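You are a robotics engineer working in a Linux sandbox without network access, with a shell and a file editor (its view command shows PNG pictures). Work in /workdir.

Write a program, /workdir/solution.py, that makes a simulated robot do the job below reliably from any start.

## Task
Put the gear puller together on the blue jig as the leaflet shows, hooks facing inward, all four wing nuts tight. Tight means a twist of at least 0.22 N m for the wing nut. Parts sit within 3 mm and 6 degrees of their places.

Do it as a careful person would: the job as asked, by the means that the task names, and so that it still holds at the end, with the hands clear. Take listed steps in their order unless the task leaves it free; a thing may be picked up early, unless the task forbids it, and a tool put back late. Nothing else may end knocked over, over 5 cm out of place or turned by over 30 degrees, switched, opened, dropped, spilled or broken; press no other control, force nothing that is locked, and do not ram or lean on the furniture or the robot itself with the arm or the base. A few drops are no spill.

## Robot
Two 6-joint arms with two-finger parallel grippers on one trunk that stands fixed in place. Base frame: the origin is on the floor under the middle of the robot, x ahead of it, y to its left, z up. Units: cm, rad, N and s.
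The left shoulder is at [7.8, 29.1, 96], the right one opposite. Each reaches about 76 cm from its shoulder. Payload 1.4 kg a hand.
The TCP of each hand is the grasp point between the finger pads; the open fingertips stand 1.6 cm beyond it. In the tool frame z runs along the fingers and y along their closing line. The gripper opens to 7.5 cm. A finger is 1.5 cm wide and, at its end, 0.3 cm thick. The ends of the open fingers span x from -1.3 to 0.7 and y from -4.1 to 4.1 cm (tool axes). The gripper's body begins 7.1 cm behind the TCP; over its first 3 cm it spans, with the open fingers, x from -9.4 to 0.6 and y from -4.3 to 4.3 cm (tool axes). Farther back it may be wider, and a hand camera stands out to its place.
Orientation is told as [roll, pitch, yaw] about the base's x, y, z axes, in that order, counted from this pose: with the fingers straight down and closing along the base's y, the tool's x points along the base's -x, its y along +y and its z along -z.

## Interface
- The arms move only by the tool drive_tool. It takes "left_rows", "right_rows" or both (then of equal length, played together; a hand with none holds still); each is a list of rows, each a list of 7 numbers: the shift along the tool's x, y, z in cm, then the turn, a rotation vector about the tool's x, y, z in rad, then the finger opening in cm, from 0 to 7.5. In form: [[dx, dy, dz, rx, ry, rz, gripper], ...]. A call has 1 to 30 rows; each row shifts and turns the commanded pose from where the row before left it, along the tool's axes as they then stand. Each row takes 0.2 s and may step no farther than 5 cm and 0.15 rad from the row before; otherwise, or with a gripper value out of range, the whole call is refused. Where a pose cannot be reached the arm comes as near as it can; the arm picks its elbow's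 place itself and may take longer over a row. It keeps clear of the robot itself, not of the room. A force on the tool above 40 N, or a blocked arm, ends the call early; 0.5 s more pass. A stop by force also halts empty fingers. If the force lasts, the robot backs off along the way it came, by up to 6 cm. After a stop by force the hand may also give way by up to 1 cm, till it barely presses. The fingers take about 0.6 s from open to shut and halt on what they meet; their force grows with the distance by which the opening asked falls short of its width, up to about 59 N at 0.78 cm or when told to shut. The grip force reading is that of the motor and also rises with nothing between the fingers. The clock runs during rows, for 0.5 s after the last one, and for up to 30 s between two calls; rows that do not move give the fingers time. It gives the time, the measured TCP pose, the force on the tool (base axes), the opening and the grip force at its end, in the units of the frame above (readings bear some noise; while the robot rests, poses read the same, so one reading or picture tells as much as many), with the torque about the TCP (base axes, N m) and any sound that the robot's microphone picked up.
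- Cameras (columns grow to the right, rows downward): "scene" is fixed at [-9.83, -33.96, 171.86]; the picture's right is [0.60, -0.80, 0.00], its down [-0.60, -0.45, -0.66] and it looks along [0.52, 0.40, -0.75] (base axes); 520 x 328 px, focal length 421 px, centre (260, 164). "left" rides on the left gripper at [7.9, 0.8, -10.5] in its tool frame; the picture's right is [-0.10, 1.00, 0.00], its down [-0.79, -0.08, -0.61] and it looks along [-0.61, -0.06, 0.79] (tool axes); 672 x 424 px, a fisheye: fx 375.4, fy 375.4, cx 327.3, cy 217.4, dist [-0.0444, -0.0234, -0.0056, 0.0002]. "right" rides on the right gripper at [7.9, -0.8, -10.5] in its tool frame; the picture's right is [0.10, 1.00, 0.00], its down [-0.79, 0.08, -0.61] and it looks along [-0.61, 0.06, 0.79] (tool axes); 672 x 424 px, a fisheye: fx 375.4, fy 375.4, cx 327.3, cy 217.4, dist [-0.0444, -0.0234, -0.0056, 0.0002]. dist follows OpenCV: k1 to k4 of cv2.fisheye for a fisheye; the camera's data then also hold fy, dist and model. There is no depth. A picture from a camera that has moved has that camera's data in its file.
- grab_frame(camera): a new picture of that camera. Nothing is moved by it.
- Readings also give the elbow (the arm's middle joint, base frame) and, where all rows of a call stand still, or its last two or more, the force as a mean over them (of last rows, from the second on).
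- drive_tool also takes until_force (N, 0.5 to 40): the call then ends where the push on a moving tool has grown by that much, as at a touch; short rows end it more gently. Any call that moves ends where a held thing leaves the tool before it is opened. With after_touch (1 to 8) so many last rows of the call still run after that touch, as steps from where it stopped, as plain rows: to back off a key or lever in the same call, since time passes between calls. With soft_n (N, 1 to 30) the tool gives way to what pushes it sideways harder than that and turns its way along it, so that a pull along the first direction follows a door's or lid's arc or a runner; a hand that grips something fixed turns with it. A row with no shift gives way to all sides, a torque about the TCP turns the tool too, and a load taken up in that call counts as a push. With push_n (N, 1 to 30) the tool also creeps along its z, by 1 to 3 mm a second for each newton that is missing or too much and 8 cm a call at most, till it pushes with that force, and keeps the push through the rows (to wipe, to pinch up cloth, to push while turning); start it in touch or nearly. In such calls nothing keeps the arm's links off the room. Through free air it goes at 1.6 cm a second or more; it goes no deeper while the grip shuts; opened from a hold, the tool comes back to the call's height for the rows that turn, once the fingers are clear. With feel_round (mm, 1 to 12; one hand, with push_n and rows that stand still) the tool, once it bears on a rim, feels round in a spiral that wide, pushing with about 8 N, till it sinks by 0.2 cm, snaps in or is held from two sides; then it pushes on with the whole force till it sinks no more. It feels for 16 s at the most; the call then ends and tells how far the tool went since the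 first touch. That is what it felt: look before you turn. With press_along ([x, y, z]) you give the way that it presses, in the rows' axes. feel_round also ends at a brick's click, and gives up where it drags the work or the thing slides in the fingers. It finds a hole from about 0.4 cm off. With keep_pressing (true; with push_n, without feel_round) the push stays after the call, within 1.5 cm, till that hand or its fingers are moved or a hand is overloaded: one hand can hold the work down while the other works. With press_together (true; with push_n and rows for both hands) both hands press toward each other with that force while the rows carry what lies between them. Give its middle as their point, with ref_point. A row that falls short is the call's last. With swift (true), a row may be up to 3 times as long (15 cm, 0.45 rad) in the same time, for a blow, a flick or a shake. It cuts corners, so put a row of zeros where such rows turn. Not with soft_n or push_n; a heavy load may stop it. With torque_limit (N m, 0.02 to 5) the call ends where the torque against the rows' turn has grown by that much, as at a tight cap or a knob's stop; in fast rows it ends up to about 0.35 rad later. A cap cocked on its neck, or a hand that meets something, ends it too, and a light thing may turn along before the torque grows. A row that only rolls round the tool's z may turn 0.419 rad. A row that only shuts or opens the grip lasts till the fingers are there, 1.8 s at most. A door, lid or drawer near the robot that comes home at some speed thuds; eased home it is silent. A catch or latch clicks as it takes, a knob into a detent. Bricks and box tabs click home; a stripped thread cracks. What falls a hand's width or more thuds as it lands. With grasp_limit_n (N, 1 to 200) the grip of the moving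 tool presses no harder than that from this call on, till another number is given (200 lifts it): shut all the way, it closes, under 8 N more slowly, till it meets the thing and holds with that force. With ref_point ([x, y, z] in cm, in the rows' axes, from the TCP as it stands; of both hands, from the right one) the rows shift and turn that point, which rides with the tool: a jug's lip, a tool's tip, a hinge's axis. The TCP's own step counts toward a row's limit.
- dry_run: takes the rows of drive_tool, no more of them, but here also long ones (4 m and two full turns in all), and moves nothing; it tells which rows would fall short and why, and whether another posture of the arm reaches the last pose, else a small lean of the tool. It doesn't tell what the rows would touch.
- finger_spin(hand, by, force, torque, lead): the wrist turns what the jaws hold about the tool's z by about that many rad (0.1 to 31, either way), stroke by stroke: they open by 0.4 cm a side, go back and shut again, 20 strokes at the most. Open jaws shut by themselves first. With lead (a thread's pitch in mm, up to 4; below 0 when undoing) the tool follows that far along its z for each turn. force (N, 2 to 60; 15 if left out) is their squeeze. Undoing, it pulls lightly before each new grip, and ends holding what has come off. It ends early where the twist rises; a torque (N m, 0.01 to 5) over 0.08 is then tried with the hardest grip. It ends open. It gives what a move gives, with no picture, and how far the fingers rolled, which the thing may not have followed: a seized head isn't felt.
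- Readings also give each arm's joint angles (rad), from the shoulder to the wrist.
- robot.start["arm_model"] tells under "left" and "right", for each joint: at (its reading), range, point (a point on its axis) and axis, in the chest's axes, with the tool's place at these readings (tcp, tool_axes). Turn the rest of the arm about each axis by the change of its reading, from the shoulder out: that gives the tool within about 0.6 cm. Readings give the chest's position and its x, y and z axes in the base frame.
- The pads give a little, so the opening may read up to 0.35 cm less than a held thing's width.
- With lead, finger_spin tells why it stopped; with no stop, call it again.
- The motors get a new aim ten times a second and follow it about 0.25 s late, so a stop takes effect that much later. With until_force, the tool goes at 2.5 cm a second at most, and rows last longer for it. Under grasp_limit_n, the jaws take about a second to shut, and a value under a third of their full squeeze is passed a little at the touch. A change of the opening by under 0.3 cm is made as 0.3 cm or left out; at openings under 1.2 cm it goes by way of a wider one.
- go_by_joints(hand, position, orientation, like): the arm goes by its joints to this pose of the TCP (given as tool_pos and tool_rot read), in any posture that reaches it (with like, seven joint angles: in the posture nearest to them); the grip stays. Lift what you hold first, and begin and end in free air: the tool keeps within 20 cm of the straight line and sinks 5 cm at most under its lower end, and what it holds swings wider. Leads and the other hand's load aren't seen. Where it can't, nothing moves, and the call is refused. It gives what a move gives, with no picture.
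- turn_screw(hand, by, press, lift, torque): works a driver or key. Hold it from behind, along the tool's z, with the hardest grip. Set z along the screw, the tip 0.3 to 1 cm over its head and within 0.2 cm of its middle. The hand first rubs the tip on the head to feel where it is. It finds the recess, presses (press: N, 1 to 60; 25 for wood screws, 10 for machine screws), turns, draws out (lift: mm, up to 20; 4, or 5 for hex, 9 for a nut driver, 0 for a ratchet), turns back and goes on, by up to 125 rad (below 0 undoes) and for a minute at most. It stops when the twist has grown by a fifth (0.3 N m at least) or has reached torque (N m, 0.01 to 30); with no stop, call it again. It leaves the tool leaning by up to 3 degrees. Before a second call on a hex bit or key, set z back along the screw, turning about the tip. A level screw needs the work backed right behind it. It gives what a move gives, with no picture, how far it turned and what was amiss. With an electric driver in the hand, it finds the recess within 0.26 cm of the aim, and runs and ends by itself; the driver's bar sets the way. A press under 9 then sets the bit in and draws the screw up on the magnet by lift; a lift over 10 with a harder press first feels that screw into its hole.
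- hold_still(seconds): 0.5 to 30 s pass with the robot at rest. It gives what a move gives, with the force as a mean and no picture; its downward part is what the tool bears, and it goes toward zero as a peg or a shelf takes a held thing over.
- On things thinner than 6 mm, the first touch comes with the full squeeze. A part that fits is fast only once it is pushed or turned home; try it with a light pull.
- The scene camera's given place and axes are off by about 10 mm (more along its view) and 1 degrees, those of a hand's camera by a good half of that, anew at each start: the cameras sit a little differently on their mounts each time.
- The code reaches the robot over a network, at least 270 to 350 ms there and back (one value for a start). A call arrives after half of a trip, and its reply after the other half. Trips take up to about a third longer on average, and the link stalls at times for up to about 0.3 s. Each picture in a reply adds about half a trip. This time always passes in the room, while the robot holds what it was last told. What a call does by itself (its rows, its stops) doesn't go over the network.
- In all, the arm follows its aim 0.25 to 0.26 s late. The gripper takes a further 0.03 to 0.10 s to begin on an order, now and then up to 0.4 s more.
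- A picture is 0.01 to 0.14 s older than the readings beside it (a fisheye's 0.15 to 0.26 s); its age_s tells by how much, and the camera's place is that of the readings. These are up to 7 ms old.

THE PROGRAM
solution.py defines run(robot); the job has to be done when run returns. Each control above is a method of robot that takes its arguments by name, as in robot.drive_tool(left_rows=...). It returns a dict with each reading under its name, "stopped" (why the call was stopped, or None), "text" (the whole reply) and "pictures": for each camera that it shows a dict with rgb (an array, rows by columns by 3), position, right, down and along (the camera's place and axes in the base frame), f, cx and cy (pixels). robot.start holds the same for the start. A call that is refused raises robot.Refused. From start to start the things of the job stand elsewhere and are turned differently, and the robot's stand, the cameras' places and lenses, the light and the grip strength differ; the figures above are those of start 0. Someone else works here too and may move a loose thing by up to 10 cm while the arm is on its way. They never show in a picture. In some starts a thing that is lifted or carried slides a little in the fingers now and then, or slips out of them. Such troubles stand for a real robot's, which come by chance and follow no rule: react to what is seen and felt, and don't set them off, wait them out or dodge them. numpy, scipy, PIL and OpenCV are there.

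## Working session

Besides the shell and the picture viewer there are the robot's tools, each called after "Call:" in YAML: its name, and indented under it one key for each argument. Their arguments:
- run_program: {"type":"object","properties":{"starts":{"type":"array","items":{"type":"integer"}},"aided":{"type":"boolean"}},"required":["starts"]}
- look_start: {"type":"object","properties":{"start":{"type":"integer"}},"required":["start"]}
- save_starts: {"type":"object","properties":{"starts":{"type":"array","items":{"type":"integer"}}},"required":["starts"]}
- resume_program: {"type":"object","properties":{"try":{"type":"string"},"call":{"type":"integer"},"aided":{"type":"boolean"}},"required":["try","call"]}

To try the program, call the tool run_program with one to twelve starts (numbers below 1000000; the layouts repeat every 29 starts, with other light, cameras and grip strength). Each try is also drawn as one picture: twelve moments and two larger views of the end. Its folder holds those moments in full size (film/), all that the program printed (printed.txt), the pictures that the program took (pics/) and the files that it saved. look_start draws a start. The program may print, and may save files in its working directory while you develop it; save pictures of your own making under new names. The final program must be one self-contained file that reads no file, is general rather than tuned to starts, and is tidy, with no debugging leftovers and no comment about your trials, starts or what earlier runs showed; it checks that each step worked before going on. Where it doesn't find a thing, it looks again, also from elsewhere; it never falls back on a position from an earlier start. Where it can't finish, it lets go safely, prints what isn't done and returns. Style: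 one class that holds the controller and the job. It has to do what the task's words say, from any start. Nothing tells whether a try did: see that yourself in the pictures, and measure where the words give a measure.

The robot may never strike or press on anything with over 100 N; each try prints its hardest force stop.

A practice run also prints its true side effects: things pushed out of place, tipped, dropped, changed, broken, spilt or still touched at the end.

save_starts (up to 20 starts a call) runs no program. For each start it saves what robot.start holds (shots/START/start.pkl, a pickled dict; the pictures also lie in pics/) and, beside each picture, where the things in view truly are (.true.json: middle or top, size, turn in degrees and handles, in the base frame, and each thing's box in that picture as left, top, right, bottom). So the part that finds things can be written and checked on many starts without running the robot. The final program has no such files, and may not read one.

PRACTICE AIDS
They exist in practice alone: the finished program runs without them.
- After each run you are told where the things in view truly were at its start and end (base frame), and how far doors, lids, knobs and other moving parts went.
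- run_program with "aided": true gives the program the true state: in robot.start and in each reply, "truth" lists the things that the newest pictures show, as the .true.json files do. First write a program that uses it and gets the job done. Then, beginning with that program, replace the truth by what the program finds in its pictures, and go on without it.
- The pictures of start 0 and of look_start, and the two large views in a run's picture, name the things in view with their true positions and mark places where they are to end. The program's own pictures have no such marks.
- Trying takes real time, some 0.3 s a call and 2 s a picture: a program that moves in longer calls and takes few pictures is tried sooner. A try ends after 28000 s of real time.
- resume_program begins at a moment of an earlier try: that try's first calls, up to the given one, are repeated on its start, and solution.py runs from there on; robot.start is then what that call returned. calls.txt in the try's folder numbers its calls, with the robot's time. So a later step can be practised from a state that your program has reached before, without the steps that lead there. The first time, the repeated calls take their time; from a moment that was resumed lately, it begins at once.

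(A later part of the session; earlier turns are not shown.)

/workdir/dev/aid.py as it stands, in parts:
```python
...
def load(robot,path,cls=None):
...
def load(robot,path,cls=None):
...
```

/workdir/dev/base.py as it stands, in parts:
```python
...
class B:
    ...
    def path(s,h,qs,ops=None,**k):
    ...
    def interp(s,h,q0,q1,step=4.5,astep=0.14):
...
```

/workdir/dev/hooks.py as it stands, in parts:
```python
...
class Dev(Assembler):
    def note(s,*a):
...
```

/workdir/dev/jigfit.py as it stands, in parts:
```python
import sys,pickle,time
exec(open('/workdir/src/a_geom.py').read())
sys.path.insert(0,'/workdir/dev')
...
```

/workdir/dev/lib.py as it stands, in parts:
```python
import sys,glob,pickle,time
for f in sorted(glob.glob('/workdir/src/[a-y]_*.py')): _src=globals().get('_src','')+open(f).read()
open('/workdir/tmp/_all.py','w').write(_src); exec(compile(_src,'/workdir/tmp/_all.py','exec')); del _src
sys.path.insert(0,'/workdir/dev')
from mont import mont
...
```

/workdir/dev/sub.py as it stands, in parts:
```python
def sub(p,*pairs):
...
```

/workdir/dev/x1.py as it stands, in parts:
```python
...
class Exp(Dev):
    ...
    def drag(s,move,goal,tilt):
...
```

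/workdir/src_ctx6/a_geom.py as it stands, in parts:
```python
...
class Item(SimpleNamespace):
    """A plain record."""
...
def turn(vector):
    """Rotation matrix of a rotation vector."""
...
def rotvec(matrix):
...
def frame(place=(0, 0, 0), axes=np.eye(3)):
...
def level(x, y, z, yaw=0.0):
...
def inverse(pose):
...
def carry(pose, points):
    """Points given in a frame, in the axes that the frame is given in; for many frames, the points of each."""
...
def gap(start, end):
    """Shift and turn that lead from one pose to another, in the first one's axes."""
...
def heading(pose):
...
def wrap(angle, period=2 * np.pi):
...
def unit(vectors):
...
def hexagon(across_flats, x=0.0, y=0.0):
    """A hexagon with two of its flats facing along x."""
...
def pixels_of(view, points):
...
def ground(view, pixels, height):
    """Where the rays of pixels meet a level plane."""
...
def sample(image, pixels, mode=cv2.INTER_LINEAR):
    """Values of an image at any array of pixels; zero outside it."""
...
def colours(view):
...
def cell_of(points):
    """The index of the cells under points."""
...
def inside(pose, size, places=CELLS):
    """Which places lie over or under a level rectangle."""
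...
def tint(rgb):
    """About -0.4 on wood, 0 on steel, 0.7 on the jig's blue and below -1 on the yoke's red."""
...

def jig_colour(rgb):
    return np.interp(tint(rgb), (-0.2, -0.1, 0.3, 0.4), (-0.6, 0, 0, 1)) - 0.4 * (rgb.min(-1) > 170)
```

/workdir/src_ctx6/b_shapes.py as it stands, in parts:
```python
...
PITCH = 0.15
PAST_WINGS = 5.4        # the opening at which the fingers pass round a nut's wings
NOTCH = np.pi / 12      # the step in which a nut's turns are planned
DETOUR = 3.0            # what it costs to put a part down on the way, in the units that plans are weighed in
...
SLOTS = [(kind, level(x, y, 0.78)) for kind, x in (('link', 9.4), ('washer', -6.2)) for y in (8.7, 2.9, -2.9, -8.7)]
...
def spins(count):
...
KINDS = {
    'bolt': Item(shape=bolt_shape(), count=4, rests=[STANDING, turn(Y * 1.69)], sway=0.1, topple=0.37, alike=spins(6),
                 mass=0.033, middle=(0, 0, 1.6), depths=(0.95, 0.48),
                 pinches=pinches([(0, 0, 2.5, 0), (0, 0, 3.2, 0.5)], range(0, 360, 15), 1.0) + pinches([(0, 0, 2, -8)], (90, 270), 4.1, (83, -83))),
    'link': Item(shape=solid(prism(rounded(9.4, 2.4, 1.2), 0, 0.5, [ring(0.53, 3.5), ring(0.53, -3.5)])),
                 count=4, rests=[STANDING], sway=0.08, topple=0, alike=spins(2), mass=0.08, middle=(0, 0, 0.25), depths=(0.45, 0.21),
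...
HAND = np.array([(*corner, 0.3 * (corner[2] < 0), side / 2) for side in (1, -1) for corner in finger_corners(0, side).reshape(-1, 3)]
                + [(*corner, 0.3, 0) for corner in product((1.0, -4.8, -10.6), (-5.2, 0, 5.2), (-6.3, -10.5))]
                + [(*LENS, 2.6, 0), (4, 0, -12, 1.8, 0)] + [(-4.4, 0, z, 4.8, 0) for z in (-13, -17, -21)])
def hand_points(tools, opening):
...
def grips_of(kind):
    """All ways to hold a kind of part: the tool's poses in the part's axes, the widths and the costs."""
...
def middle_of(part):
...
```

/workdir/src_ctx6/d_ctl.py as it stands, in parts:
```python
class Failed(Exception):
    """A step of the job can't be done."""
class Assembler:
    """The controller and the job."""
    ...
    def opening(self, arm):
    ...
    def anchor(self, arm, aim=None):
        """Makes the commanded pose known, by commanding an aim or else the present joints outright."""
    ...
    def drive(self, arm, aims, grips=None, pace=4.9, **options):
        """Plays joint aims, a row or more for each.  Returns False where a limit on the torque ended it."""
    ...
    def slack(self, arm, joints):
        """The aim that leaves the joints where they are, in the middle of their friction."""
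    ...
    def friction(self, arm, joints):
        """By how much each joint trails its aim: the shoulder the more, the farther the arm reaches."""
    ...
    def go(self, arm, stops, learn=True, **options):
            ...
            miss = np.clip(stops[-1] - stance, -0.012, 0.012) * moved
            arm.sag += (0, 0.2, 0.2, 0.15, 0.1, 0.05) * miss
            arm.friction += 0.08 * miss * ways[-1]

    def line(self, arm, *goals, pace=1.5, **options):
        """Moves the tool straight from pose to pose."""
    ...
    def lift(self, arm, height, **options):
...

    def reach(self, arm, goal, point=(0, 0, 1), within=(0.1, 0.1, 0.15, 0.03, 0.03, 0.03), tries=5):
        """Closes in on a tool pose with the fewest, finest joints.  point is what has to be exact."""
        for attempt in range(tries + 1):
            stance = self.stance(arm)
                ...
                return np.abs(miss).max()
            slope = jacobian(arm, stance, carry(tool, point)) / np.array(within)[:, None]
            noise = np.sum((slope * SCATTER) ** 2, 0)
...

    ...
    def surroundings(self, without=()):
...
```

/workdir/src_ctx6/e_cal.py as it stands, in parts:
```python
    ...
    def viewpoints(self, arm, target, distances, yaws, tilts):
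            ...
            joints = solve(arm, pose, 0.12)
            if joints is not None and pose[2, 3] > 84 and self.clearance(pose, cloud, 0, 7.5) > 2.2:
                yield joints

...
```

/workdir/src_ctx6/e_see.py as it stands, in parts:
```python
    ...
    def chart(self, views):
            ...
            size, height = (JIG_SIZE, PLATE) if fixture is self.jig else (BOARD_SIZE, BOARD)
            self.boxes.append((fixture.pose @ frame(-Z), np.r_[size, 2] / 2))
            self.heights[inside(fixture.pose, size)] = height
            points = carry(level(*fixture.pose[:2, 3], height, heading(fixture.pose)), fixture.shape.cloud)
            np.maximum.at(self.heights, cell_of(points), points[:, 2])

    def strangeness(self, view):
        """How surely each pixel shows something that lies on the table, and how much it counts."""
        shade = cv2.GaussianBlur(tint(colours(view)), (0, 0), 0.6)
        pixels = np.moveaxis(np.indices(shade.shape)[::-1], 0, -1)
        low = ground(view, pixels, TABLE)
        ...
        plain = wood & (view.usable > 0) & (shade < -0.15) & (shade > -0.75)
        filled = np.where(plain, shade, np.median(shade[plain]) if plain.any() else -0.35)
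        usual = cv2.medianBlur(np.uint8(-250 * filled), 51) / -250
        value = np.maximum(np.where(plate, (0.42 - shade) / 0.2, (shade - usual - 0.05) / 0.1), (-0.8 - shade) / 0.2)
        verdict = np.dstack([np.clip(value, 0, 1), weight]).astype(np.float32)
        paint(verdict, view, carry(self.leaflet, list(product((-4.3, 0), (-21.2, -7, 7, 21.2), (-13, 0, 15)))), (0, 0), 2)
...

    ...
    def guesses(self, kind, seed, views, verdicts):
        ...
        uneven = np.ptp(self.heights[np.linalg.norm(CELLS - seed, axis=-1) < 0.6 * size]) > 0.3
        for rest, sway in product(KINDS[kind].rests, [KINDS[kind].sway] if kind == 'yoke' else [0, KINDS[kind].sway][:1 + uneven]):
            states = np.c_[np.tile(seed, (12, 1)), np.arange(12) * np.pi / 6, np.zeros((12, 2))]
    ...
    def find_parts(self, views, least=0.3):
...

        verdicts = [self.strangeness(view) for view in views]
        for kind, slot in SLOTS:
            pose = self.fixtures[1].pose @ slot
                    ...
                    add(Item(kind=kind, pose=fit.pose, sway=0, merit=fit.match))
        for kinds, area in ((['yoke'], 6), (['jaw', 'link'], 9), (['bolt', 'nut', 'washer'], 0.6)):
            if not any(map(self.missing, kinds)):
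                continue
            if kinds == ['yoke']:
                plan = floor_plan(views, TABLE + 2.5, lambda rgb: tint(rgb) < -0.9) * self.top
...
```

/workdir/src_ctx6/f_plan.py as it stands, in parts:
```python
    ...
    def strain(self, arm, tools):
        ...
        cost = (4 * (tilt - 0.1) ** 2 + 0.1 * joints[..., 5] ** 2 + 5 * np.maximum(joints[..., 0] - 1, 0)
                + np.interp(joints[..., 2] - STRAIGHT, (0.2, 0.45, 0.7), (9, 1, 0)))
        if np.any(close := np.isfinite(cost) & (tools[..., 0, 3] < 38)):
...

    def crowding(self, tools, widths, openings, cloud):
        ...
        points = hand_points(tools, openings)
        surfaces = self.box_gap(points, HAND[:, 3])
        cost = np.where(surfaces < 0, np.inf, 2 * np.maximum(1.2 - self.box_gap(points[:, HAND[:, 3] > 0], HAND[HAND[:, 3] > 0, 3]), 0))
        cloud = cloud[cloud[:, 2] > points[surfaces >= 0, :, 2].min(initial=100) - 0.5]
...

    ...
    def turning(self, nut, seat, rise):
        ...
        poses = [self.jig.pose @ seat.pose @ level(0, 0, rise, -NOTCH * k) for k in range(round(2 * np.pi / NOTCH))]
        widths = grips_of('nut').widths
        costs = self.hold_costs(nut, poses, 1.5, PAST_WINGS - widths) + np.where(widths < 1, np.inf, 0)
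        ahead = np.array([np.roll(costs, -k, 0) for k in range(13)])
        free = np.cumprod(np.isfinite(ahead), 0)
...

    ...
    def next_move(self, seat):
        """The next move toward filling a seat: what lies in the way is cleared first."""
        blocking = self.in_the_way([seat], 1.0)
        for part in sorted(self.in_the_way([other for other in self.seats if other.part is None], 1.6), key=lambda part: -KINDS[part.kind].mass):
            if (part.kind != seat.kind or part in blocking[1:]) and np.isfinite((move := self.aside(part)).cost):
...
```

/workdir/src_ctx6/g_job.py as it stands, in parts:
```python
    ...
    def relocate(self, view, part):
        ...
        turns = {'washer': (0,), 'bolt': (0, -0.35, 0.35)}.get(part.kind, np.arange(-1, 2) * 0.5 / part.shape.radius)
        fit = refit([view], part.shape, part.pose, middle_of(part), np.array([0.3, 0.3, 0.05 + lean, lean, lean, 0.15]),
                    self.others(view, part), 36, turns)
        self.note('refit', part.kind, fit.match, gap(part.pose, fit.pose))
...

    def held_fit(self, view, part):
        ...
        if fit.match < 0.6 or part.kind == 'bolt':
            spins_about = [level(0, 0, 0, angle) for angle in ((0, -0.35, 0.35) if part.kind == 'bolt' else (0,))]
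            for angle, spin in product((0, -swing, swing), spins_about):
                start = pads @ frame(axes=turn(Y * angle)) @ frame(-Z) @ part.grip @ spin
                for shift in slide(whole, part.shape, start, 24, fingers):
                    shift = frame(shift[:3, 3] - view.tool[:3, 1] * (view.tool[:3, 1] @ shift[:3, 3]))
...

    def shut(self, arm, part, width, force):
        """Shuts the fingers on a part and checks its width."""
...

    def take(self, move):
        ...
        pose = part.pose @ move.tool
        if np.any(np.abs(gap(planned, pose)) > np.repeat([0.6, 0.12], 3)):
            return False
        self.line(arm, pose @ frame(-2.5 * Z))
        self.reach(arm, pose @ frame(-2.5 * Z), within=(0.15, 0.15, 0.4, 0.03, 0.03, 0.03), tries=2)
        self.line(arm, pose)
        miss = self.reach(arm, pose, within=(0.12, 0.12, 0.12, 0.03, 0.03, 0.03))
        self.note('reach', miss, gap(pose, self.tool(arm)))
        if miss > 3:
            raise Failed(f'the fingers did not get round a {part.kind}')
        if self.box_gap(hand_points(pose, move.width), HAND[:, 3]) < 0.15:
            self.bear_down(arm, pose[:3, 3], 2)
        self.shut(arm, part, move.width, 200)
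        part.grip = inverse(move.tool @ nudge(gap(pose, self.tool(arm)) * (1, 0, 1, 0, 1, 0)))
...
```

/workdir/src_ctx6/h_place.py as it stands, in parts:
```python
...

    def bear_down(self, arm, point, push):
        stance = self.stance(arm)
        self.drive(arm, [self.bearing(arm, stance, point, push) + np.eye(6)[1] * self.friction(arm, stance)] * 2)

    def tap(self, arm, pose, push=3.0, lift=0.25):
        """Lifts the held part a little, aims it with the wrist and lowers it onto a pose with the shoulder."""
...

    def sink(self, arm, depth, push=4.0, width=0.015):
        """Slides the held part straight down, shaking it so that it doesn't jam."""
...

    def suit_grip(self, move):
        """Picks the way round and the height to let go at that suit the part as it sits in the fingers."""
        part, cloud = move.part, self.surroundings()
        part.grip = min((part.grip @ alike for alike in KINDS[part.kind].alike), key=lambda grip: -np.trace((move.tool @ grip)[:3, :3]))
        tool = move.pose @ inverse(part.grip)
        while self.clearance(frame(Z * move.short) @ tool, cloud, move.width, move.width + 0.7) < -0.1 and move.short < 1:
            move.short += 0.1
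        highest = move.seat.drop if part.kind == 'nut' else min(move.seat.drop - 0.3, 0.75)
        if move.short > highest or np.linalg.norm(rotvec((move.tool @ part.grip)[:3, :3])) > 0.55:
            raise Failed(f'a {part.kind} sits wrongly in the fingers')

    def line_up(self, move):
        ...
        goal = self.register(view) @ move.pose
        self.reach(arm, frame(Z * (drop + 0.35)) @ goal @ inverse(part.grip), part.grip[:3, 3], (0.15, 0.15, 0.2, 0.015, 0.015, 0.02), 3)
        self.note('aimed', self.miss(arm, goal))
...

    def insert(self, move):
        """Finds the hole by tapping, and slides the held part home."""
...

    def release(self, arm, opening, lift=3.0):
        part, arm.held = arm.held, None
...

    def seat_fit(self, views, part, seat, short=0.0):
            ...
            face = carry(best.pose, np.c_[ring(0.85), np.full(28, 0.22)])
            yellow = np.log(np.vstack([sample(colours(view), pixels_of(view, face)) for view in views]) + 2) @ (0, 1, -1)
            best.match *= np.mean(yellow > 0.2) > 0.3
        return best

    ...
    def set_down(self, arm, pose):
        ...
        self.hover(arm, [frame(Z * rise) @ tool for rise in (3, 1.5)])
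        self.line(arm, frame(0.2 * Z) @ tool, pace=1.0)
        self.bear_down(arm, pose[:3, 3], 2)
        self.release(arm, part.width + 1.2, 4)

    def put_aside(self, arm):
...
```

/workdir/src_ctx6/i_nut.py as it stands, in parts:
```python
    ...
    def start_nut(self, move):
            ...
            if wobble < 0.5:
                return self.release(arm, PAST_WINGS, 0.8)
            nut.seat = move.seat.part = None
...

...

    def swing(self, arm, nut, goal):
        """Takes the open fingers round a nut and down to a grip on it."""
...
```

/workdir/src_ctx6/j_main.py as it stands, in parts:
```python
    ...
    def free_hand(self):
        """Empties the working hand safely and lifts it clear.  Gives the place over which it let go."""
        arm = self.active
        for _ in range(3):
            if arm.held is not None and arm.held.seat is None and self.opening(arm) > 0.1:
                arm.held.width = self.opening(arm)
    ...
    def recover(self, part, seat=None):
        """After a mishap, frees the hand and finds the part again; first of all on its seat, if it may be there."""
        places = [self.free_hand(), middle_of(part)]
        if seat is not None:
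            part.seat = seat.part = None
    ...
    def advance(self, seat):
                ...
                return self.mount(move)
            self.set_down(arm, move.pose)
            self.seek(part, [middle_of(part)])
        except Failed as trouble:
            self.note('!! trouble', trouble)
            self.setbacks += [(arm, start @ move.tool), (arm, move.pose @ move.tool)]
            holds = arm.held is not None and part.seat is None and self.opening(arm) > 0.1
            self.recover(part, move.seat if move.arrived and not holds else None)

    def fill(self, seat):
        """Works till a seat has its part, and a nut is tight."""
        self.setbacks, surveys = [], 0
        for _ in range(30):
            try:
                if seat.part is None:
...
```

```bash
cd /workdir; grep -hE -B2 -A1 "shut 1.75" runs/029_start*/log.txt | grep -E "reach|shut|held|!!" | cut -c1-110 | paste - - - | cut -c1-230; sed -n '/^548 ===/,/^576/p' runs/029_start53/log.txt | grep -vE "identify|review|slot"| cut -c1-170 | head -30;  CY=212 python3 dev/pic.py 029_start48:494,509,760,775 500 1 all
```

```text
545 reach 0.89 [  0.5   1.1   0.2 | -0.2   0.1  -0.1]	546 shut 1.75 1.76 59.50	548 held jaw 0.82 [ -0.1   0.0  -0.8 | -1.0  -0.4  -0.3] 1.76
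565 reach 0.36 [ -0.3   0.3   0.4 |  0.0   0.2  -0.0]	566 shut 1.75 1.76 58.40	568 held jaw 0.92 [ -0.2  -0.2   0.1 |  1.0  -0.1   0.3] 1.76
1266 reach 1.86 [  2.6   0.3  -0.5 |  0.2   0.3  -0.1]	1267 shut 1.75 2.08 53.90	1268 !! trouble a jaw was missed
1353 reach 0.31 [ -0.1  -0.4   0.3 | -0.2  -0.2  -0.1]	1354 shut 1.75 1.77 53.50	1356 held jaw 0.81 [ -0.4   1.2   1.4 |  0.4  -0.3   0.0] 1.77
1378 reach 1.78 [ -2.3  -0.6  -0.9 |  0.0  -0.4   0.1]	1379 shut 1.75 1.76 53.70	1381 held jaw 0.66 [ -0.4   1.1   0.9 |  0.2  -1.7   0.4] 1.76
1399 reach 0.82 [ -0.6  -0.8  -0.9 | -0.0  -0.0   0.0]	1401 shut 1.75 1.77 54.00	1403 held jaw 0.80 [  0.3   0.1  -0.8 | -0.1   1.4  -0.1] 1.77
114 reach 1.33 [  2.2  -0.1  -0.4 | -0.5   0.2   0.3]	116 shut 1.75 1.77 55.90	118 held jaw 0.77 [ -0.1  -0.6   0.0 | -1.0   0.2   0.3] 1.77
897 reach 0.99 [  0.5   0.0   1.2 |  0.3   0.2   0.9]	899 shut 1.75 1.77 56.00	901 held jaw 0.90 [ -0.3   0.4  -0.5 | -0.8   0.2   0.5] 1.77
924 reach 1.32 [ -0.1   0.2  -1.6 | -0.0   0.1  -0.6]	926 shut 1.75 1.77 56.00	928 held jaw 0.87 [ -0.5  -0.3  -0.3 |  1.2   0.3   0.1] 1.77
606 reach 0.52 [ -0.5   0.6  -0.2 | -0.2  -0.0   0.3]	608 shut 1.75 1.76 54.70	610 held jaw 0.80 [ -0.3   0.9   1.0 |  0.1   1.3  -0.0] 1.76
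631 reach 0.91 [ -0.2  -1.0  -0.3 |  0.2  -0.3  -0.1]	632 shut 1.75 1.78 54.80	634 held jaw 0.83 [ -0.0  -0.0  -1.7 | -0.4   1.5   0.2] 1.78
501 reach 1.88 [ -0.3   0.9  -2.2 | -0.7  -1.0  -0.8]	503 shut 1.75 1.77 57.00	!! 504 drive_tool stopped in row 6 (left hand): the held thing left the tool; the commanded pose is now the me
521 reach 0.65 [  0.1  -0.4  -1.0 |  0.5   0.1   0.1]	522 shut 1.75 1.74 56.90	524 held jaw 0.73 [ -1.2   1.2  -0.1 | -0.5   0.3   1.1] 1.74
540 reach 0.93 [  1.1   0.3  -0.7 | -0.2   0.3   0.4]	541 shut 1.75 1.77 56.90	543 held jaw 0.73 [ -0.2  -0.1  -1.8 |  3.0  -3.8  -0.2] 1.77
645 reach 1.85 [ -0.6  -2.0   0.2 |  0.8  -0.3  -0.3]	647 shut 1.75 1.76 57.30	649 held jaw 0.73 [  0.2  -2.0  -1.0 |  0.8  -5.3  -0.0] 1.76
767 reach 1.49 [  2.1   0.9   0.5 | -0.2   0.4  -0.0]	769 shut 1.75 1.77 57.40	!! 770 drive_tool stopped in row 5 (left hand): the held thing left the tool; the commanded pose is now the me
786 reach 0.54 [  0.2  -0.5   0.6 |  0.3  -0.1  -0.3]	788 shut 1.75 1.88 57.20	790 held jaw 0.72 [  0.7   0.1  -0.8 |  0.9  -3.2  -0.9] 1.88
881 reach 0.69 [  0.8  -0.2   0.5 | -0.3  -0.1   0.0]	883 shut 1.75 1.77 57.30	885 held jaw 0.81 [  0.4   0.4   0.7 |  0.2   1.8  -0.3] 1.77
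109 reach 0.76 [ -1.1  -0.2  -0.7 | -0.2  -0.0   0.3]	110 shut 1.75 1.78 52.20	112 held jaw 0.76 [  0.4  -0.8  -0.3 | -0.0   1.1  -0.6] 1.78
327 reach 1.11 [  1.4  -0.7   0.5 | -0.1  -0.0  -0.4]	329 shut 1.75 1.76 52.40	331 held jaw 0.83 [ -0.2  -1.5   0.3 | -2.5   3.7  -0.2] 1.76
506 reach 1.50 [  1.8  -0.6   0.9 | -0.2   0.7  -0.2]	507 shut 1.75 1.76 52.10	509 held jaw 0.77 [  0.6  -0.1  -0.4 |  0.3  -0.1  -0.3] 1.76
542 reach 1.20 [  0.6  -1.5   0.4 | -0.1   0.1  -0.1]	543 shut 1.75 1.76 52.00	545 held jaw 0.76 [ -0.5   0.6   0.8 |  0.1  -0.2   0.2] 1.76
112 reach 1.68 [ -0.9   0.2  -1.8 |  0.1   0.1  -0.3]	114 shut 1.75 1.86 50.70	116 held jaw 0.84 [  0.5  -1.2   1.5 |  0.5   0.5  -0.2] 1.86
393 reach 1.16 [ -0.7  -1.4  -1.3 |  0.1   0.3   0.3]	394 shut 1.75 1.73 51.20	396 held jaw 0.70 [ -0.0   1.6   0.3 |  0.3  -0.7   0.3] 1.73
419 reach 0.81 [ -0.5  -0.2   1.0 | -0.5  -0.3   0.5]	420 shut 1.75 1.76 51.00	422 held jaw 0.88 [ -0.2   0.3   0.8 |  0.1   0.8   0.2] 1.76
548 === move washer washer left True 3.22 [38.0, -19.8, 75.6] 30.03 2.20 1027.50
553 refit washer 0.68 [  1.5  -6.5   0.0 | -0.1  -0.0  -0.1]
558 reach 0.56 [ -0.5   0.2   0.3 |  0.6  -0.8   0.4]
559 shut 2.20 2.08 51.50
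561 held washer 0.62 [ -0.7   0.3   0.1 |  5.2   1.2   0.2] 2.08
565 held washer 0.60 [ -0.4   1.3   5.1 | 27.2   7.6   0.2] 2.08
565 !! trouble a washer sits wrongly in the fingers
586 === move washer washer right True 3.65 [37.2, -37.3, 75.6] 34.97 2.20 1098.80
591 refit washer 0.72 [ -0.1  -2.4   0.0 | -0.1  -0.0  -0.1]
596 reach 0.96 [ -0.2   1.0   0.0 | -0.8  -0.8  -0.8]
597 shut 2.20 2.05 51.00
599 held washer 0.77 [ -0.2  -0.6   0.9 | -0.3  -0.5  -0.3] 2.05
603 held washer 0.61 [  0.0  -0.1  -0.1 | -0.5   0.2   0.2] 2.05
603 jig 0.67 [ -0.7   0.3   1.1]
604 aimed [ -0.1   0.3  15.1 |  0.2  -0.7  -0.3]
605 tap [ -0.0  -1.0  10.6 | -0.3  -0.6   0.1]
606 shaken [  0.2  -1.2  10.7 | -0.4  -0.7   0.4]
607 tap [ -2.5   3.2  10.6 | -0.0  -0.5   0.6]
608 shaken [ -0.9   1.6  10.6 | -0.3  -0.7   0.9]
609 tap [ -0.4   0.3  10.7 | -0.4  -0.7   0.3]
610 shaken [ -0.8   1.0  10.8 | -0.6  -0.9   0.6]
611 tap [  1.8  -3.2  10.7 | -0.7  -0.9  -0.2]
612 shaken [  0.9  -0.9  10.8 | -0.9  -1.1   0.4]
614 held washer 0.66 [  0.1  -0.1  -0.1 |  0.4  -0.4  -0.3] 2.05
614 jig 0.66 [  0.3   0.9   2.1]
615 aimed [ -0.5   0.7  14.9 | -0.5   0.8  -0.2]
616 tap [  2.6  -1.7   8.6 | -0.8   0.4  -0.4]
617 shaken [  0.7   0.6   5.6 | -0.9   0.6   0.7]
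618 sunk [  2.3  -1.0   6.2 | -0.7   0.7   0.5]
619 jig 0.64 [  0.7  -0.8   1.7]
```

View /workdir/tmp/a.png

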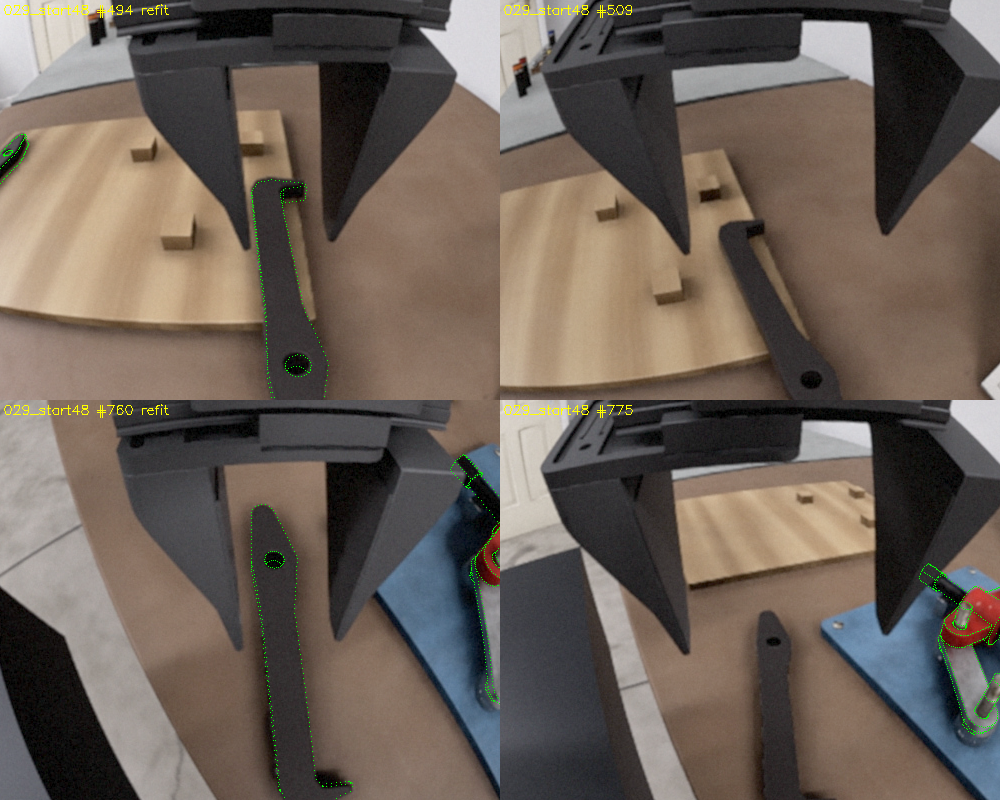

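```bash
cd /workdir; cp -r src src_ctx7a; cat > tmp/ed1.py <<'EOF'
import sys; sys.path.insert(0,'/workdir/dev')
from sub import sub
S='/workdir/src/'
sub(S+'a_geom.py',
'''def jig_colour(rgb):''','''def yellowness(rgb):
    """Higher on brass than on wood."""
    return np.log(rgb + 2) @ np.float32([0, 1, -1])


def jig_colour(rgb):''')
sub(S+'b_shapes.py',
'''PAST_WINGS = 5.4        # the opening at which the fingers pass round a nut's wings
''','''OVER_WINGS = 2.4        # by how much the fingers rise to pass over a nut's wings
TIGHT = 0.3             # the twist, in N m, from which a nut counts as tight with a margin
''')
sub(S+'d_ctl.py',
'''            arm.sag += (0, 0.2, 0.2, 0.15, 0.1, 0.05) * miss
            arm.friction += 0.08 * miss * ways[-1]''',
'''            arm.sag = np.clip(arm.sag + (0, 0.2, 0.2, 0.15, 0.1, 0.05) * miss, -0.016, 0.012)
            arm.friction = np.clip(arm.friction + 0.08 * miss * ways[-1], 0.6 * FRICTION, 1.5 * FRICTION)''',
'''    def reach(self, arm, goal, point=(0, 0, 1), within=(0.1, 0.1, 0.15, 0.03, 0.03, 0.03), tries=5):
        """Closes in on a tool pose with the fewest, finest joints.  point is what has to be exact."""
''','''    def reach(self, arm, goal, sideways, upward, turned=0.03, tries=3, point=Z):
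        """Closes in on a tool pose with the fewest, finest joints.  Gives the miss of a point on the tool, in tolerances."""
        within = np.array([sideways, sideways, upward, turned, turned, turned])
''',
'np.array(within)[:, None]','within[:, None]')
sub(S+'e_cal.py',
'if joints is not None and pose[2, 3] > 84 and','if joints is not None and joints[2] > STRAIGHT + 0.4 and pose[2, 3] > 84 and')
sub(S+'e_see.py',
'''            self.boxes.append((fixture.pose @ frame(-Z), np.r_[size, 2] / 2))
            self.heights[inside(fixture.pose, size)] = height
            points = carry(level(*fixture.pose[:2, 3], height, heading(fixture.pose)), fixture.shape.cloud)
            np.maximum.at(self.heights, cell_of(points), points[:, 2])
''','''            pose = level(*fixture.pose[:2, 3], height, heading(fixture.pose))
            self.boxes.append((pose @ frame(-Z), np.r_[size, 2] / 2))
            self.heights[inside(pose, size)] = height
            points = carry(pose, fixture.shape.cloud)
            np.maximum.at(self.heights, cell_of(points), points[:, 2])

    def lay(self, part):
        """Corrects the pose of a part that seems to lie a little over, under or aslant the ground."""
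        floor = ndimage.minimum_filter(self.heights, 2)[cell_of(carry(part.pose, part.shape.cloud))]
        up = max((part.pose[:3, :3] @ rest[2] for rest in KINDS[part.kind].rests), key=lambda up: up[2])
        flat = np.ptp(floor) < 0.05 and up[2] > 0.99 and part.kind != 'yoke'
        pose = frame(middle_of(part), turn(np.cross(up, Z) * flat)) @ frame(-middle_of(part)) @ part.pose
        if (rise := np.max(floor - carry(pose, part.shape.cloud)[:, 2])) > -0.3 and (flat or rise > 0):
            part.pose = frame(Z * (rise if flat else min(rise, 0.3))) @ pose
''',
'''    def strangeness(self, view):
        """How surely each pixel shows something that lies on the table, and how much it counts."""
        shade = cv2.GaussianBlur(tint(colours(view)), (0, 0), 0.6)
''','''    def strangeness(self, view, test):
        """How surely each pixel shows something that a colour test tells from the wood under it, and how much it counts."""
        shade, cue = (cv2.GaussianBlur(measure(colours(view)), (0, 0), 0.6) for measure in (tint, test))
''',
'''        filled = np.where(plain, shade, np.median(shade[plain]) if plain.any() else -0.35)
        usual = cv2.medianBlur(np.uint8(-250 * filled), 51) / -250
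        value = np.maximum(np.where(plate, (0.42 - shade) / 0.2, (shade - usual - 0.05) / 0.1), (-0.8 - shade) / 0.2)
''','''        filled = np.where(plain, cue, np.median(cue[plain]) if plain.any() else 0)
        usual = cv2.medianBlur(np.uint8(np.clip(128 + 160 * filled, 0, 255)), 51) / 160 - 0.8
        value = np.maximum(np.where(plate, (0.42 - shade) / 0.2, (cue - usual - 0.05) / 0.1), (-0.8 - shade) / 0.2)
''',
'''        for rest, sway in product(KINDS[kind].rests, [KINDS[kind].sway] if kind == 'yoke' else [0, KINDS[kind].sway][:1 + uneven]):''',
'''        for rest, sway in product(KINDS[kind].rests, [KINDS[kind].sway] if kind == 'yoke' else [0, KINDS[kind].sway][:1 + uneven]):''',
'''        verdicts = [self.strangeness(view) for view in views]
        for kind, slot in SLOTS:''','''        verdicts, used = [], None
        for kind, slot in SLOTS:''',
'''        for kinds, area in ((['yoke'], 6), (['jaw', 'link'], 9), (['bolt', 'nut', 'washer'], 0.6)):
            if not any(map(self.missing, kinds)):
                continue
''','''        for kinds, area, test in ((['yoke'], 6, tint), (['jaw', 'link'], 9, tint), (['bolt', 'nut'], 0.6, tint), (['washer'], 1, yellowness)):
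            if not any(map(self.missing, kinds)):
                continue
            if test is not used:
                verdicts[:], used = [self.strangeness(view, test) for view in views], test
''')
sub(S+'f_plan.py',
'np.interp(joints[..., 2] - STRAIGHT, (0.2, 0.45, 0.7), (9, 1, 0)))','np.interp(joints[..., 2] - STRAIGHT, (0.2, 0.45, 0.7, 1.9, 2.4), (9, 1, 0, 0, 5)))',
'''        surfaces = self.box_gap(points, HAND[:, 3])
''','''        surfaces = self.box_gap(points, HAND[:, 3]) + 0.03
''',
'''        widths = grips_of('nut').widths
        costs = self.hold_costs(nut, poses, 1.5, PAST_WINGS - widths) + np.where(widths < 1, np.inf, 0)
''','''        costs = self.hold_costs(nut, poses, OVER_WINGS, 1.3) + np.where(grips_of('nut').widths < 1, np.inf, 0)
''',
'''        blocking = self.in_the_way([seat], 1.0)
''','''        for part in self.parts:
            if part.seat is None:
                self.lay(part)
        blocking = self.in_the_way([seat], 1.0)
''')
sub(S+'g_job.py',
'''np.array([0.3, 0.3, 0.05 + lean, lean, lean, 0.15]),
                    self.others(view, part), 36, turns)''','''np.array([0.3, 0.3, 0.04 + 0.03 * part.shape.radius, lean, lean, 0.15]),
                    self.others(view, part), 36, turns)''',
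'''            spins_about = [level(0, 0, 0, angle) for angle in ((0, -0.35, 0.35) if part.kind == 'bolt' else (0,))]
            for angle, spin in product((0, -swing, swing), spins_about):
                start = pads @ frame(axes=turn(Y * angle)) @ frame(-Z) @ part.grip @ spin
''','''            droop = unit(pads[:3, :3].T @ np.cross(Z, carry(view.tool @ part.grip, KINDS[part.kind].middle) - pads[:3, 3]))
            turns = [Y * 0, Y * swing, -Y * swing] + [droop * angle for angle in (0.07, 0.13, 0.19) if part.shape.radius > 5]
            for way, spin in product(turns, (0, -0.35, 0.35) if part.kind == 'bolt' else (0,)):
                start = pads @ frame(axes=turn(way)) @ frame(-Z) @ part.grip @ level(0, 0, 0, spin)
''',
'''        if np.any(np.abs(gap(planned, pose)) > np.repeat([0.6, 0.12], 3)):
            return False
        self.line(arm, pose @ frame(-2.5 * Z))
        self.reach(arm, pose @ frame(-2.5 * Z), within=(0.15, 0.15, 0.4, 0.03, 0.03, 0.03), tries=2)
        self.line(arm, pose)
        miss = self.reach(arm, pose, within=(0.12, 0.12, 0.12, 0.03, 0.03, 0.03))
        self.note('reach', miss, gap(pose, self.tool(arm)))
        if miss > 3:
            raise Failed(f'the fingers did not get round a {part.kind}')
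        if self.box_gap(hand_points(pose, move.width), HAND[:, 3]) < 0.15:
            self.bear_down(arm, pose[:3, 3], 2)
''','''        if np.linalg.norm((pose - planned)[:2, 3]) > 0.8 or np.abs(gap(planned, pose)[3:]).max() > 0.12:
            return False
        self.line(arm, pose @ frame(-2.5 * Z))
        self.reach(arm, pose @ frame(-2.5 * Z), 0.15, 0.4, tries=2)
        if self.box_gap(hand_points(planned, move.width + 1), HAND[:, 3]) < 0.2:
            self.touch_down(arm, pose)
        else:
            self.line(arm, pose)
            self.reach(arm, pose, 0.12, 0.12, tries=5)
        self.note('reach', gap(pose, self.tool(arm)))
        if np.abs(carry(self.tool(arm), Z) - carry(pose, Z)).max() > 0.55:
            raise Failed(f'the fingers did not get round a {part.kind}')
''',
'''    def shut(self, arm, part, width, force):''','''    def touch_down(self, arm, pose):
        """Brings the tool just over a pose where it or its load meets the ground, and lowers it with the shoulder till it bears."""
        joints, shoulder = solve(arm, pose, 0.0), np.eye(6)[1]
        if joints is None:
            raise Failed('a pose is out of reach')
        step = shoulder * 0.35 / jacobian(arm, joints)[2, 1]
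        self.line(arm, tool_at(arm, joints + step), pace=1.0, learn=False)
        self.reach(arm, tool_at(arm, joints + step), 0.12, 0.25)
        stance = self.stance(arm)
        stance = stance + step * (pose[2, 3] - 0.1 - tool_at(arm, stance)[2, 3]) / 0.35
        self.drive(arm, [self.bearing(arm, stance, pose[:3, 3], 2) + shoulder * self.friction(arm, stance)] * 2)

    def shut(self, arm, part, width, force):''')
sub(S+'h_place.py',
'''    def bear_down(self, arm, point, push):
        stance = self.stance(arm)
        self.drive(arm, [self.bearing(arm, stance, point, push) + np.eye(6)[1] * self.friction(arm, stance)] * 2)

''','',
'''    def sink(self, arm, depth,''','''    def drag(self, move, goal):
        """Sets the held bolt or washer down aslant beside its goal, drags it till its low edge catches, and levels it."""
        arm, part, rows = move.arm, move.part, 12
        bolt, cloud, forward_way = part.kind == 'bolt', self.surroundings(), unit(np.cross(self.tool(arm)[:3, 1], Z))
        options = []
        for way in [goal[:3, :3] @ unit(np.r_[corner, 0]) for corner in hexagon(1)] if bolt else [spin[:3, :3] @ forward_way for spin in spins(4)]:
            pose = frame(goal[:3, 3] + Z * move.seat.drop + 0.22 * way, turn(np.cross(Z, way) * (-0.14 if bolt else 0.2)) @ goal[:3, :3])
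            tool = pose @ inverse(part.grip)
            if self.clearance(tool, cloud, part.width, part.width) > 0.1:
                options.append((self.strain(arm, tool[None])[0] - abs(way @ forward_way) + self.chance.normal(0, 0.3), way, pose, tool))
        cost, way, pose, tool = min(options, key=lambda option: option[0], default=[np.inf] * 4)
        if cost > 7:
            return
        self.line(arm, frame(0.45 * Z) @ tool)
        self.reach(arm, frame(0.4 * Z) @ tool, 0.12, 0.2, 0.02, 2, part.grip[:3, 3])
        self.tap(arm, pose)
        self.note('aslant', self.miss(arm, goal))
        stance = self.stance(arm)
        slope = jacobian(arm, stance, pose[:3, 3])
        step = np.linalg.solve(slope, np.r_[-0.4 * way, 0, 0, 0])
        shares = np.minimum(np.arange(1, rows + 2) / (rows - 2), 1)
        self.press_through(arm, [stance + step * share for share in shares], [-2.5 * way * share - 5 * Z for share in shares], slope)
        self.note('dragged', self.miss(arm, goal))
        here, stops = self.tool(arm) @ part.grip, []
        for k in range(1, rows + 2):
            share, spin = min(k / 6, 1), 0.1 * np.sin((k - 5) * np.pi / 3.5) * (bolt and 5 < k <= rows)
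            axes = turn(Z * spin) @ turn(rotvec(goal[:3, :3] @ here[:3, :3].T) * share) @ here[:3, :3]
            stops.append(solve(arm, frame(here[:3, 3] - Z * 0.2 * share, axes) @ inverse(part.grip), 0.0))
        if all(stop is not None for stop in stops):
            self.press_through(arm, stops, [-1.5 * way * (k < 5) - 4 * Z for k in range(rows + 1)], slope)
        self.note('levelled', self.miss(arm, goal))

    def press_through(self, arm, stops, forces, slope):
        """Pulls the joints through stances, shaking gently and pressing with forces at the point whose slope is given."""
        ways = np.clip((np.array(stops) - [self.stance(arm), *stops[:-1]]) / 0.0005, -1, 1)
        ways[:, 1] = 1
        aims = [self.slack(arm, stop) + self.friction(arm, stop) * way + slope[:3].T @ force / 100 / STIFFNESS
                for stop, way, force in zip(stops, ways, forces)]
        self.drive(arm, aims + 0.7 * self.shake(arm, len(stops) - 1, 0))

    def sink(self, arm, depth,''',
'''        part, cloud = move.part, self.surroundings()
        part.grip = min((part.grip @ alike for alike in KINDS[part.kind].alike), key=lambda grip: -np.trace((move.tool @ grip)[:3, :3]))
        tool = move.pose @ inverse(part.grip)
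        while self.clearance(frame(Z * move.short) @ tool, cloud, move.width, move.width + 0.7) < -0.1 and move.short < 1:
            move.short += 0.1
        highest = move.seat.drop if part.kind == 'nut' else min(move.seat.drop - 0.3, 0.75)
        if move.short > highest or np.linalg.norm(rotvec((move.tool @ part.grip)[:3, :3])) > 0.55:
            raise Failed(f'a {part.kind} sits wrongly in the fingers')
''','''        arm, part, drop, cloud = move.arm, move.part, move.seat.drop, self.surroundings()
        shorts = [drop] if part.kind == 'nut' else np.arange(move.short, min(drop - 0.3, 0.75) + 0.01, 0.1)
        for grip in sorted((part.grip @ alike for alike in KINDS[part.kind].alike), key=lambda grip: -np.trace((move.tool @ grip)[:3, :3])):
            tool = move.pose @ inverse(grip)
            if tool[2, 2] < -0.5 and (part.kind != 'washer' or grip[2, 2] < 0) and all(solve(arm, frame(Z * rise) @ tool, 0.02) is not None for rise in (shorts[0], drop + 0.8)):
                for short in shorts:
                    if self.clearance(frame(Z * short) @ tool, cloud, move.width, move.width + 0.7) > -0.1:
                        part.grip, move.short, move.tool = grip, short, inverse(grip)
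                        return
        raise Failed(f'a {part.kind} sits wrongly in the fingers')
'''.replace(" and (part.kind != 'washer' or grip[2, 2] < 0)",""),
'''@ inverse(part.grip), part.grip[:3, 3], (0.15, 0.15, 0.2, 0.015, 0.015, 0.02), 3)''','''@ inverse(part.grip), 0.15, 0.2, 0.017, 3, part.grip[:3, 3])''')
s=open(S+'h_place.py').read()
a,b=s.index('    def insert(self, move):'),s.index('    def release(')
s=s[:a]+'''    def entered(self, move, goal):
        """Whether the held part has sunk in below where it first touches."""
        miss = self.miss(move.arm, goal)
        return miss[2] < move.seat.drop - 0.35 and np.linalg.norm(miss[:2]) < 0.6

    def slide_home(self, move, goal):
        """Slides a part that has entered down to where it is let go; a long one may bear a little early, with one end."""
        long, left = move.seat.drop > 1.5, self.miss(move.arm, goal)[2] - move.short
        for _ in range(4):
            if left < 0.2:
                break
            self.sink(move.arm, left)
            self.note('sunk', self.miss(move.arm, goal))
            before, left = left, self.miss(move.arm, goal)[2] - move.short
            if before - left < 0.1 and left < 0.7:
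                break
        return left < 0.7 if long else left < 0.35 and self.seated([self.look(move.arm)], move.part, move.seat, move.short + max(left, 0))

    def insert(self, move):
        """Finds the hole by tapping, shaking and dragging, and slides the held part home."""
        arm = move.arm
        for attempt in range(10):
            goal = self.line_up(move)
            for again in range(1 if move.part.kind in ('bolt', 'washer') else 3):
                aim = frame(np.r_[self.chance.normal(0, min(0.02 * (attempt + again), 0.1), 2), 0]) @ goal
                self.tap(arm, frame(Z * move.seat.drop) @ aim)
                self.note('tap', self.miss(arm, goal))
                if not self.entered(move, goal):
                    self.drive(arm, arm.aim + self.shake(arm, 9))
                    self.note('shaken', self.miss(arm, goal))
                if not self.entered(move, goal) and move.part.kind in ('bolt', 'washer'):
                    self.drag(move, aim)
                if self.entered(move, goal):
                    if self.slide_home(move, goal):
                        return
                    break
            self.lift(arm, max(move.seat.drop + 0.5 - self.miss(arm, goal)[2], 0.3), pace=0.6, learn=False)
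        raise Failed(f'a {move.part.kind} would not go into its place')

'''+s[b:]
open(S+'h_place.py','w').write(s)
sub(S+'h_place.py',
'''        self.line(arm, frame(0.2 * Z) @ tool, pace=1.0)
        self.bear_down(arm, pose[:3, 3], 2)
        self.release(arm, part.width + 1.2, 4)
''','''        self.touch_down(arm, tool)
        self.release(arm, part.width + 1.2, 4)
        self.lay(part)

    def confirm(self, part):
        """Checks that a part lies as it was laid down, and else looks for it."""
        with suppress(Failed):
            if not KINDS[part.kind].topple:
                part.sway = KINDS[part.kind].sway * (part.kind == 'yoke')
                return self.relocate(self.look(self.active), part)
        self.seek(part, [middle_of(part)])
''',
'''            yellow = np.log(np.vstack([sample(colours(view), pixels_of(view, face)) for view in views]) + 2) @ (0, 1, -1)
''','''            yellow = yellowness(np.vstack([sample(colours(view), pixels_of(view, face)) for view in views]))
''')
s=open(S+'i_nut.py').read()
s=s.replace('return self.release(arm, PAST_WINGS, 0.8)','return self.release(arm, move.width + 1.3, OVER_WINGS)')
a=s.index('    def swing(')
s=s[:a]+'''    def swing(self, arm, nut, goal, opening):
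        """Takes the open fingers over a nut's wings and down to a grip on it."""
        middle, tool, above = nut.pose[:3, 3], self.tool(arm), frame(Z * OVER_WINGS) @ goal
        if self.active is not arm or np.linalg.norm(tool[:3, 3] - above[:3, 3]) > 3:
            self.hover(arm, [frame(Z) @ above, above], opening)
        else:
            rolled = (self.stance(arm)[5] - postures(arm, goal, -1)[5]) * -arm.signs[5]
            angle = rolled + wrap(np.arctan2(*goal[1::-1, 1]) - np.arctan2(*tool[1::-1, 1]) - rolled)
            count = int(abs(angle) / 0.27) + 1
            self.line(arm, *[level(*middle, -angle * k / count) @ frame(-middle) @ above for k in range(count)[::-1]], grips=opening)
        self.reach(arm, above, 0.3, 0.8, 0.07, 2)
        self.line(arm, goal)
        miss = self.reach(arm, goal, 0.2, 0.17, 0.04)
        self.note('swung', miss, gap(goal, self.tool(arm)))
        if miss > 3:
            raise Failed('the fingers did not get round a nut')

    def torque(self, arm):
        """The reading of the clockwise twist, which holds some of the wrist's friction."""
        return self.now[arm.name + '_moment'][2]

    def pull_up(self, arm, idle):
        """Turns a nut that has begun to bind on in small steps.  Gives the greatest twist that it took, over that of running free."""
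        twist = self.torque(arm) - idle
        with suppress(Failed):
            for _ in range(6):
                if twist < TIGHT + 0.08:
                    self.twist(arm, 0.09, step=0.03)
                    self.note('proof', self.now[arm.name + '_moment'], idle)
                    twist = max(twist, self.torque(arm) - idle)
        return twist

    def tighten(self, nut):
        """Runs a nut down its bolt, stroke by stroke, and pulls it tight."""
        grips, idle = grips_of('nut'), 0.1
        poses, costs, free = self.turning(nut, nut.seat, 0.05)
        worth = free - 0.8 * (costs + grips.costs)
        side = np.argmax(np.maximum(worth.max(2), -20).mean(0) + [arm is self.active for arm in self.arms])
        arm, free, worth, onward = self.arms[side], free[:, side], worth[:, side], worth[:, side].max(1)
        for stroke in range(60):
            if stroke % 3 == 0:
                self.anchor(self.active, self.active.aim)
            rise = self.find_nut(nut)
            notch = np.argmin([abs(wrap(heading(pose) - heading(nut.pose))) for pose in poses])
            goals = level(*nut.pose[:3, 3], heading(nut.pose)) @ grips.tools
            options = [(worth[notch, k] - free[notch, k] + steps + max(onward[(notch + steps) % len(poses)], -20), k, steps)
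                       for k in np.flatnonzero(np.isfinite(worth[notch])) for steps in range(1, free[notch, k] + 1)
                       if all(solve(arm, frame(Z * lift) @ goals[k], 0.04) is not None for lift in (0, OVER_WINGS))]
            if not options:
                raise Failed('no grip on a nut was found')
            _, k, steps = max(options)
            self.note('stroke', stroke, arm.name, steps, grips.widths[k], grips.costs[k], np.degrees(np.arcsin(-goals[k][2, 0])))
            self.swing(arm, nut, goals[k], grips.widths[k] + 1.3)
            self.shut(arm, nut, grips.widths[k], 35 if grips.widths[k] < 3 else 200)
            freely = self.twist(arm, steps * NOTCH, step=0.14 if rise > 0.2 else 0.09, torque_limit=0.3)
            self.note('twisted', freely, self.now[arm.name + '_moment'], self.miss(arm, nut.pose))
            if rise > 0.2:
                idle = np.clip((idle + self.torque(arm)) / 2, 0.1, 0.25)
            tight = not (freely and self.torque(arm) < idle + 0.12) and self.pull_up(arm, idle) > TIGHT
            self.release(arm, grips.widths[k] + 1.3, OVER_WINGS)
            if tight and self.find_nut(nut) < 0.2:
                nut.seat.tight = True
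                return self.lift(arm, 2)
        raise Failed('a nut did not get tight')
'''
open(S+'i_nut.py','w').write(s)
sub(S+'j_main.py',
'''            self.set_down(arm, move.pose)
            self.seek(part, [middle_of(part)])
''','''            self.set_down(arm, move.pose)
            self.confirm(part)
''',
'''        arm = self.active
        for _ in range(3):
            if arm.held''','''        arm = self.active
        for _ in range(3):
            if arm.held''',
'''        places = [self.free_hand(), middle_of(part)]
        if seat is not None:''','''        holds = self.active.held is part and part.seat is None and self.opening(self.active) > 0.1
        places = [self.free_hand(), middle_of(part)]
        if holds:
            return self.confirm(part)
        if seat is not None:''',
'''            holds = arm.held is not None and part.seat is None and self.opening(arm) > 0.1
            self.recover(part, move.seat if move.arrived and not holds else None)''','''            self.recover(part, move.seat if move.arrived else None)''',
'''        for _ in range(30):
            try:''','''        while self.now['time_s'] < begun + 1500:
            try:''',
'''        self.setbacks, surveys = [], 0
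''','''        self.setbacks, surveys, begun = [], 0, self.now['time_s']
''',
'''            self.free_hand()
        with suppress''','''            if self.active:
                self.free_hand()
        with suppress''')
EOF
python3 tmp/ed1.py; grep -n "PAST_WINGS\|bear_down\|within=" src/*.py; python3 - <<'EOF'
exec(open('/workdir/dev/lib.py').read())
j=Assembler(Item(start=pickle.load(open('/workdir/shots/0/start.pkl','rb'))))
for a in j.arms: print(a.name,a.signs,a.limits.round(2).tolist())
EOF
```

```text
left [-1.  1.  1.  1.  1.  1.] [[-2.58, 3.02], [-1.54, 2.06], [0.03, 3.05], [-1.54, 1.54], [0.03, 3.11], [-2.06, 2.06]]
right [ 1.  1.  1.  1. -1. -1.] [[-2.58, 3.02], [-1.54, 2.06], [0.03, 3.05], [-1.54, 1.54], [0.03, 3.11], [-2.06, 2.06]]
```

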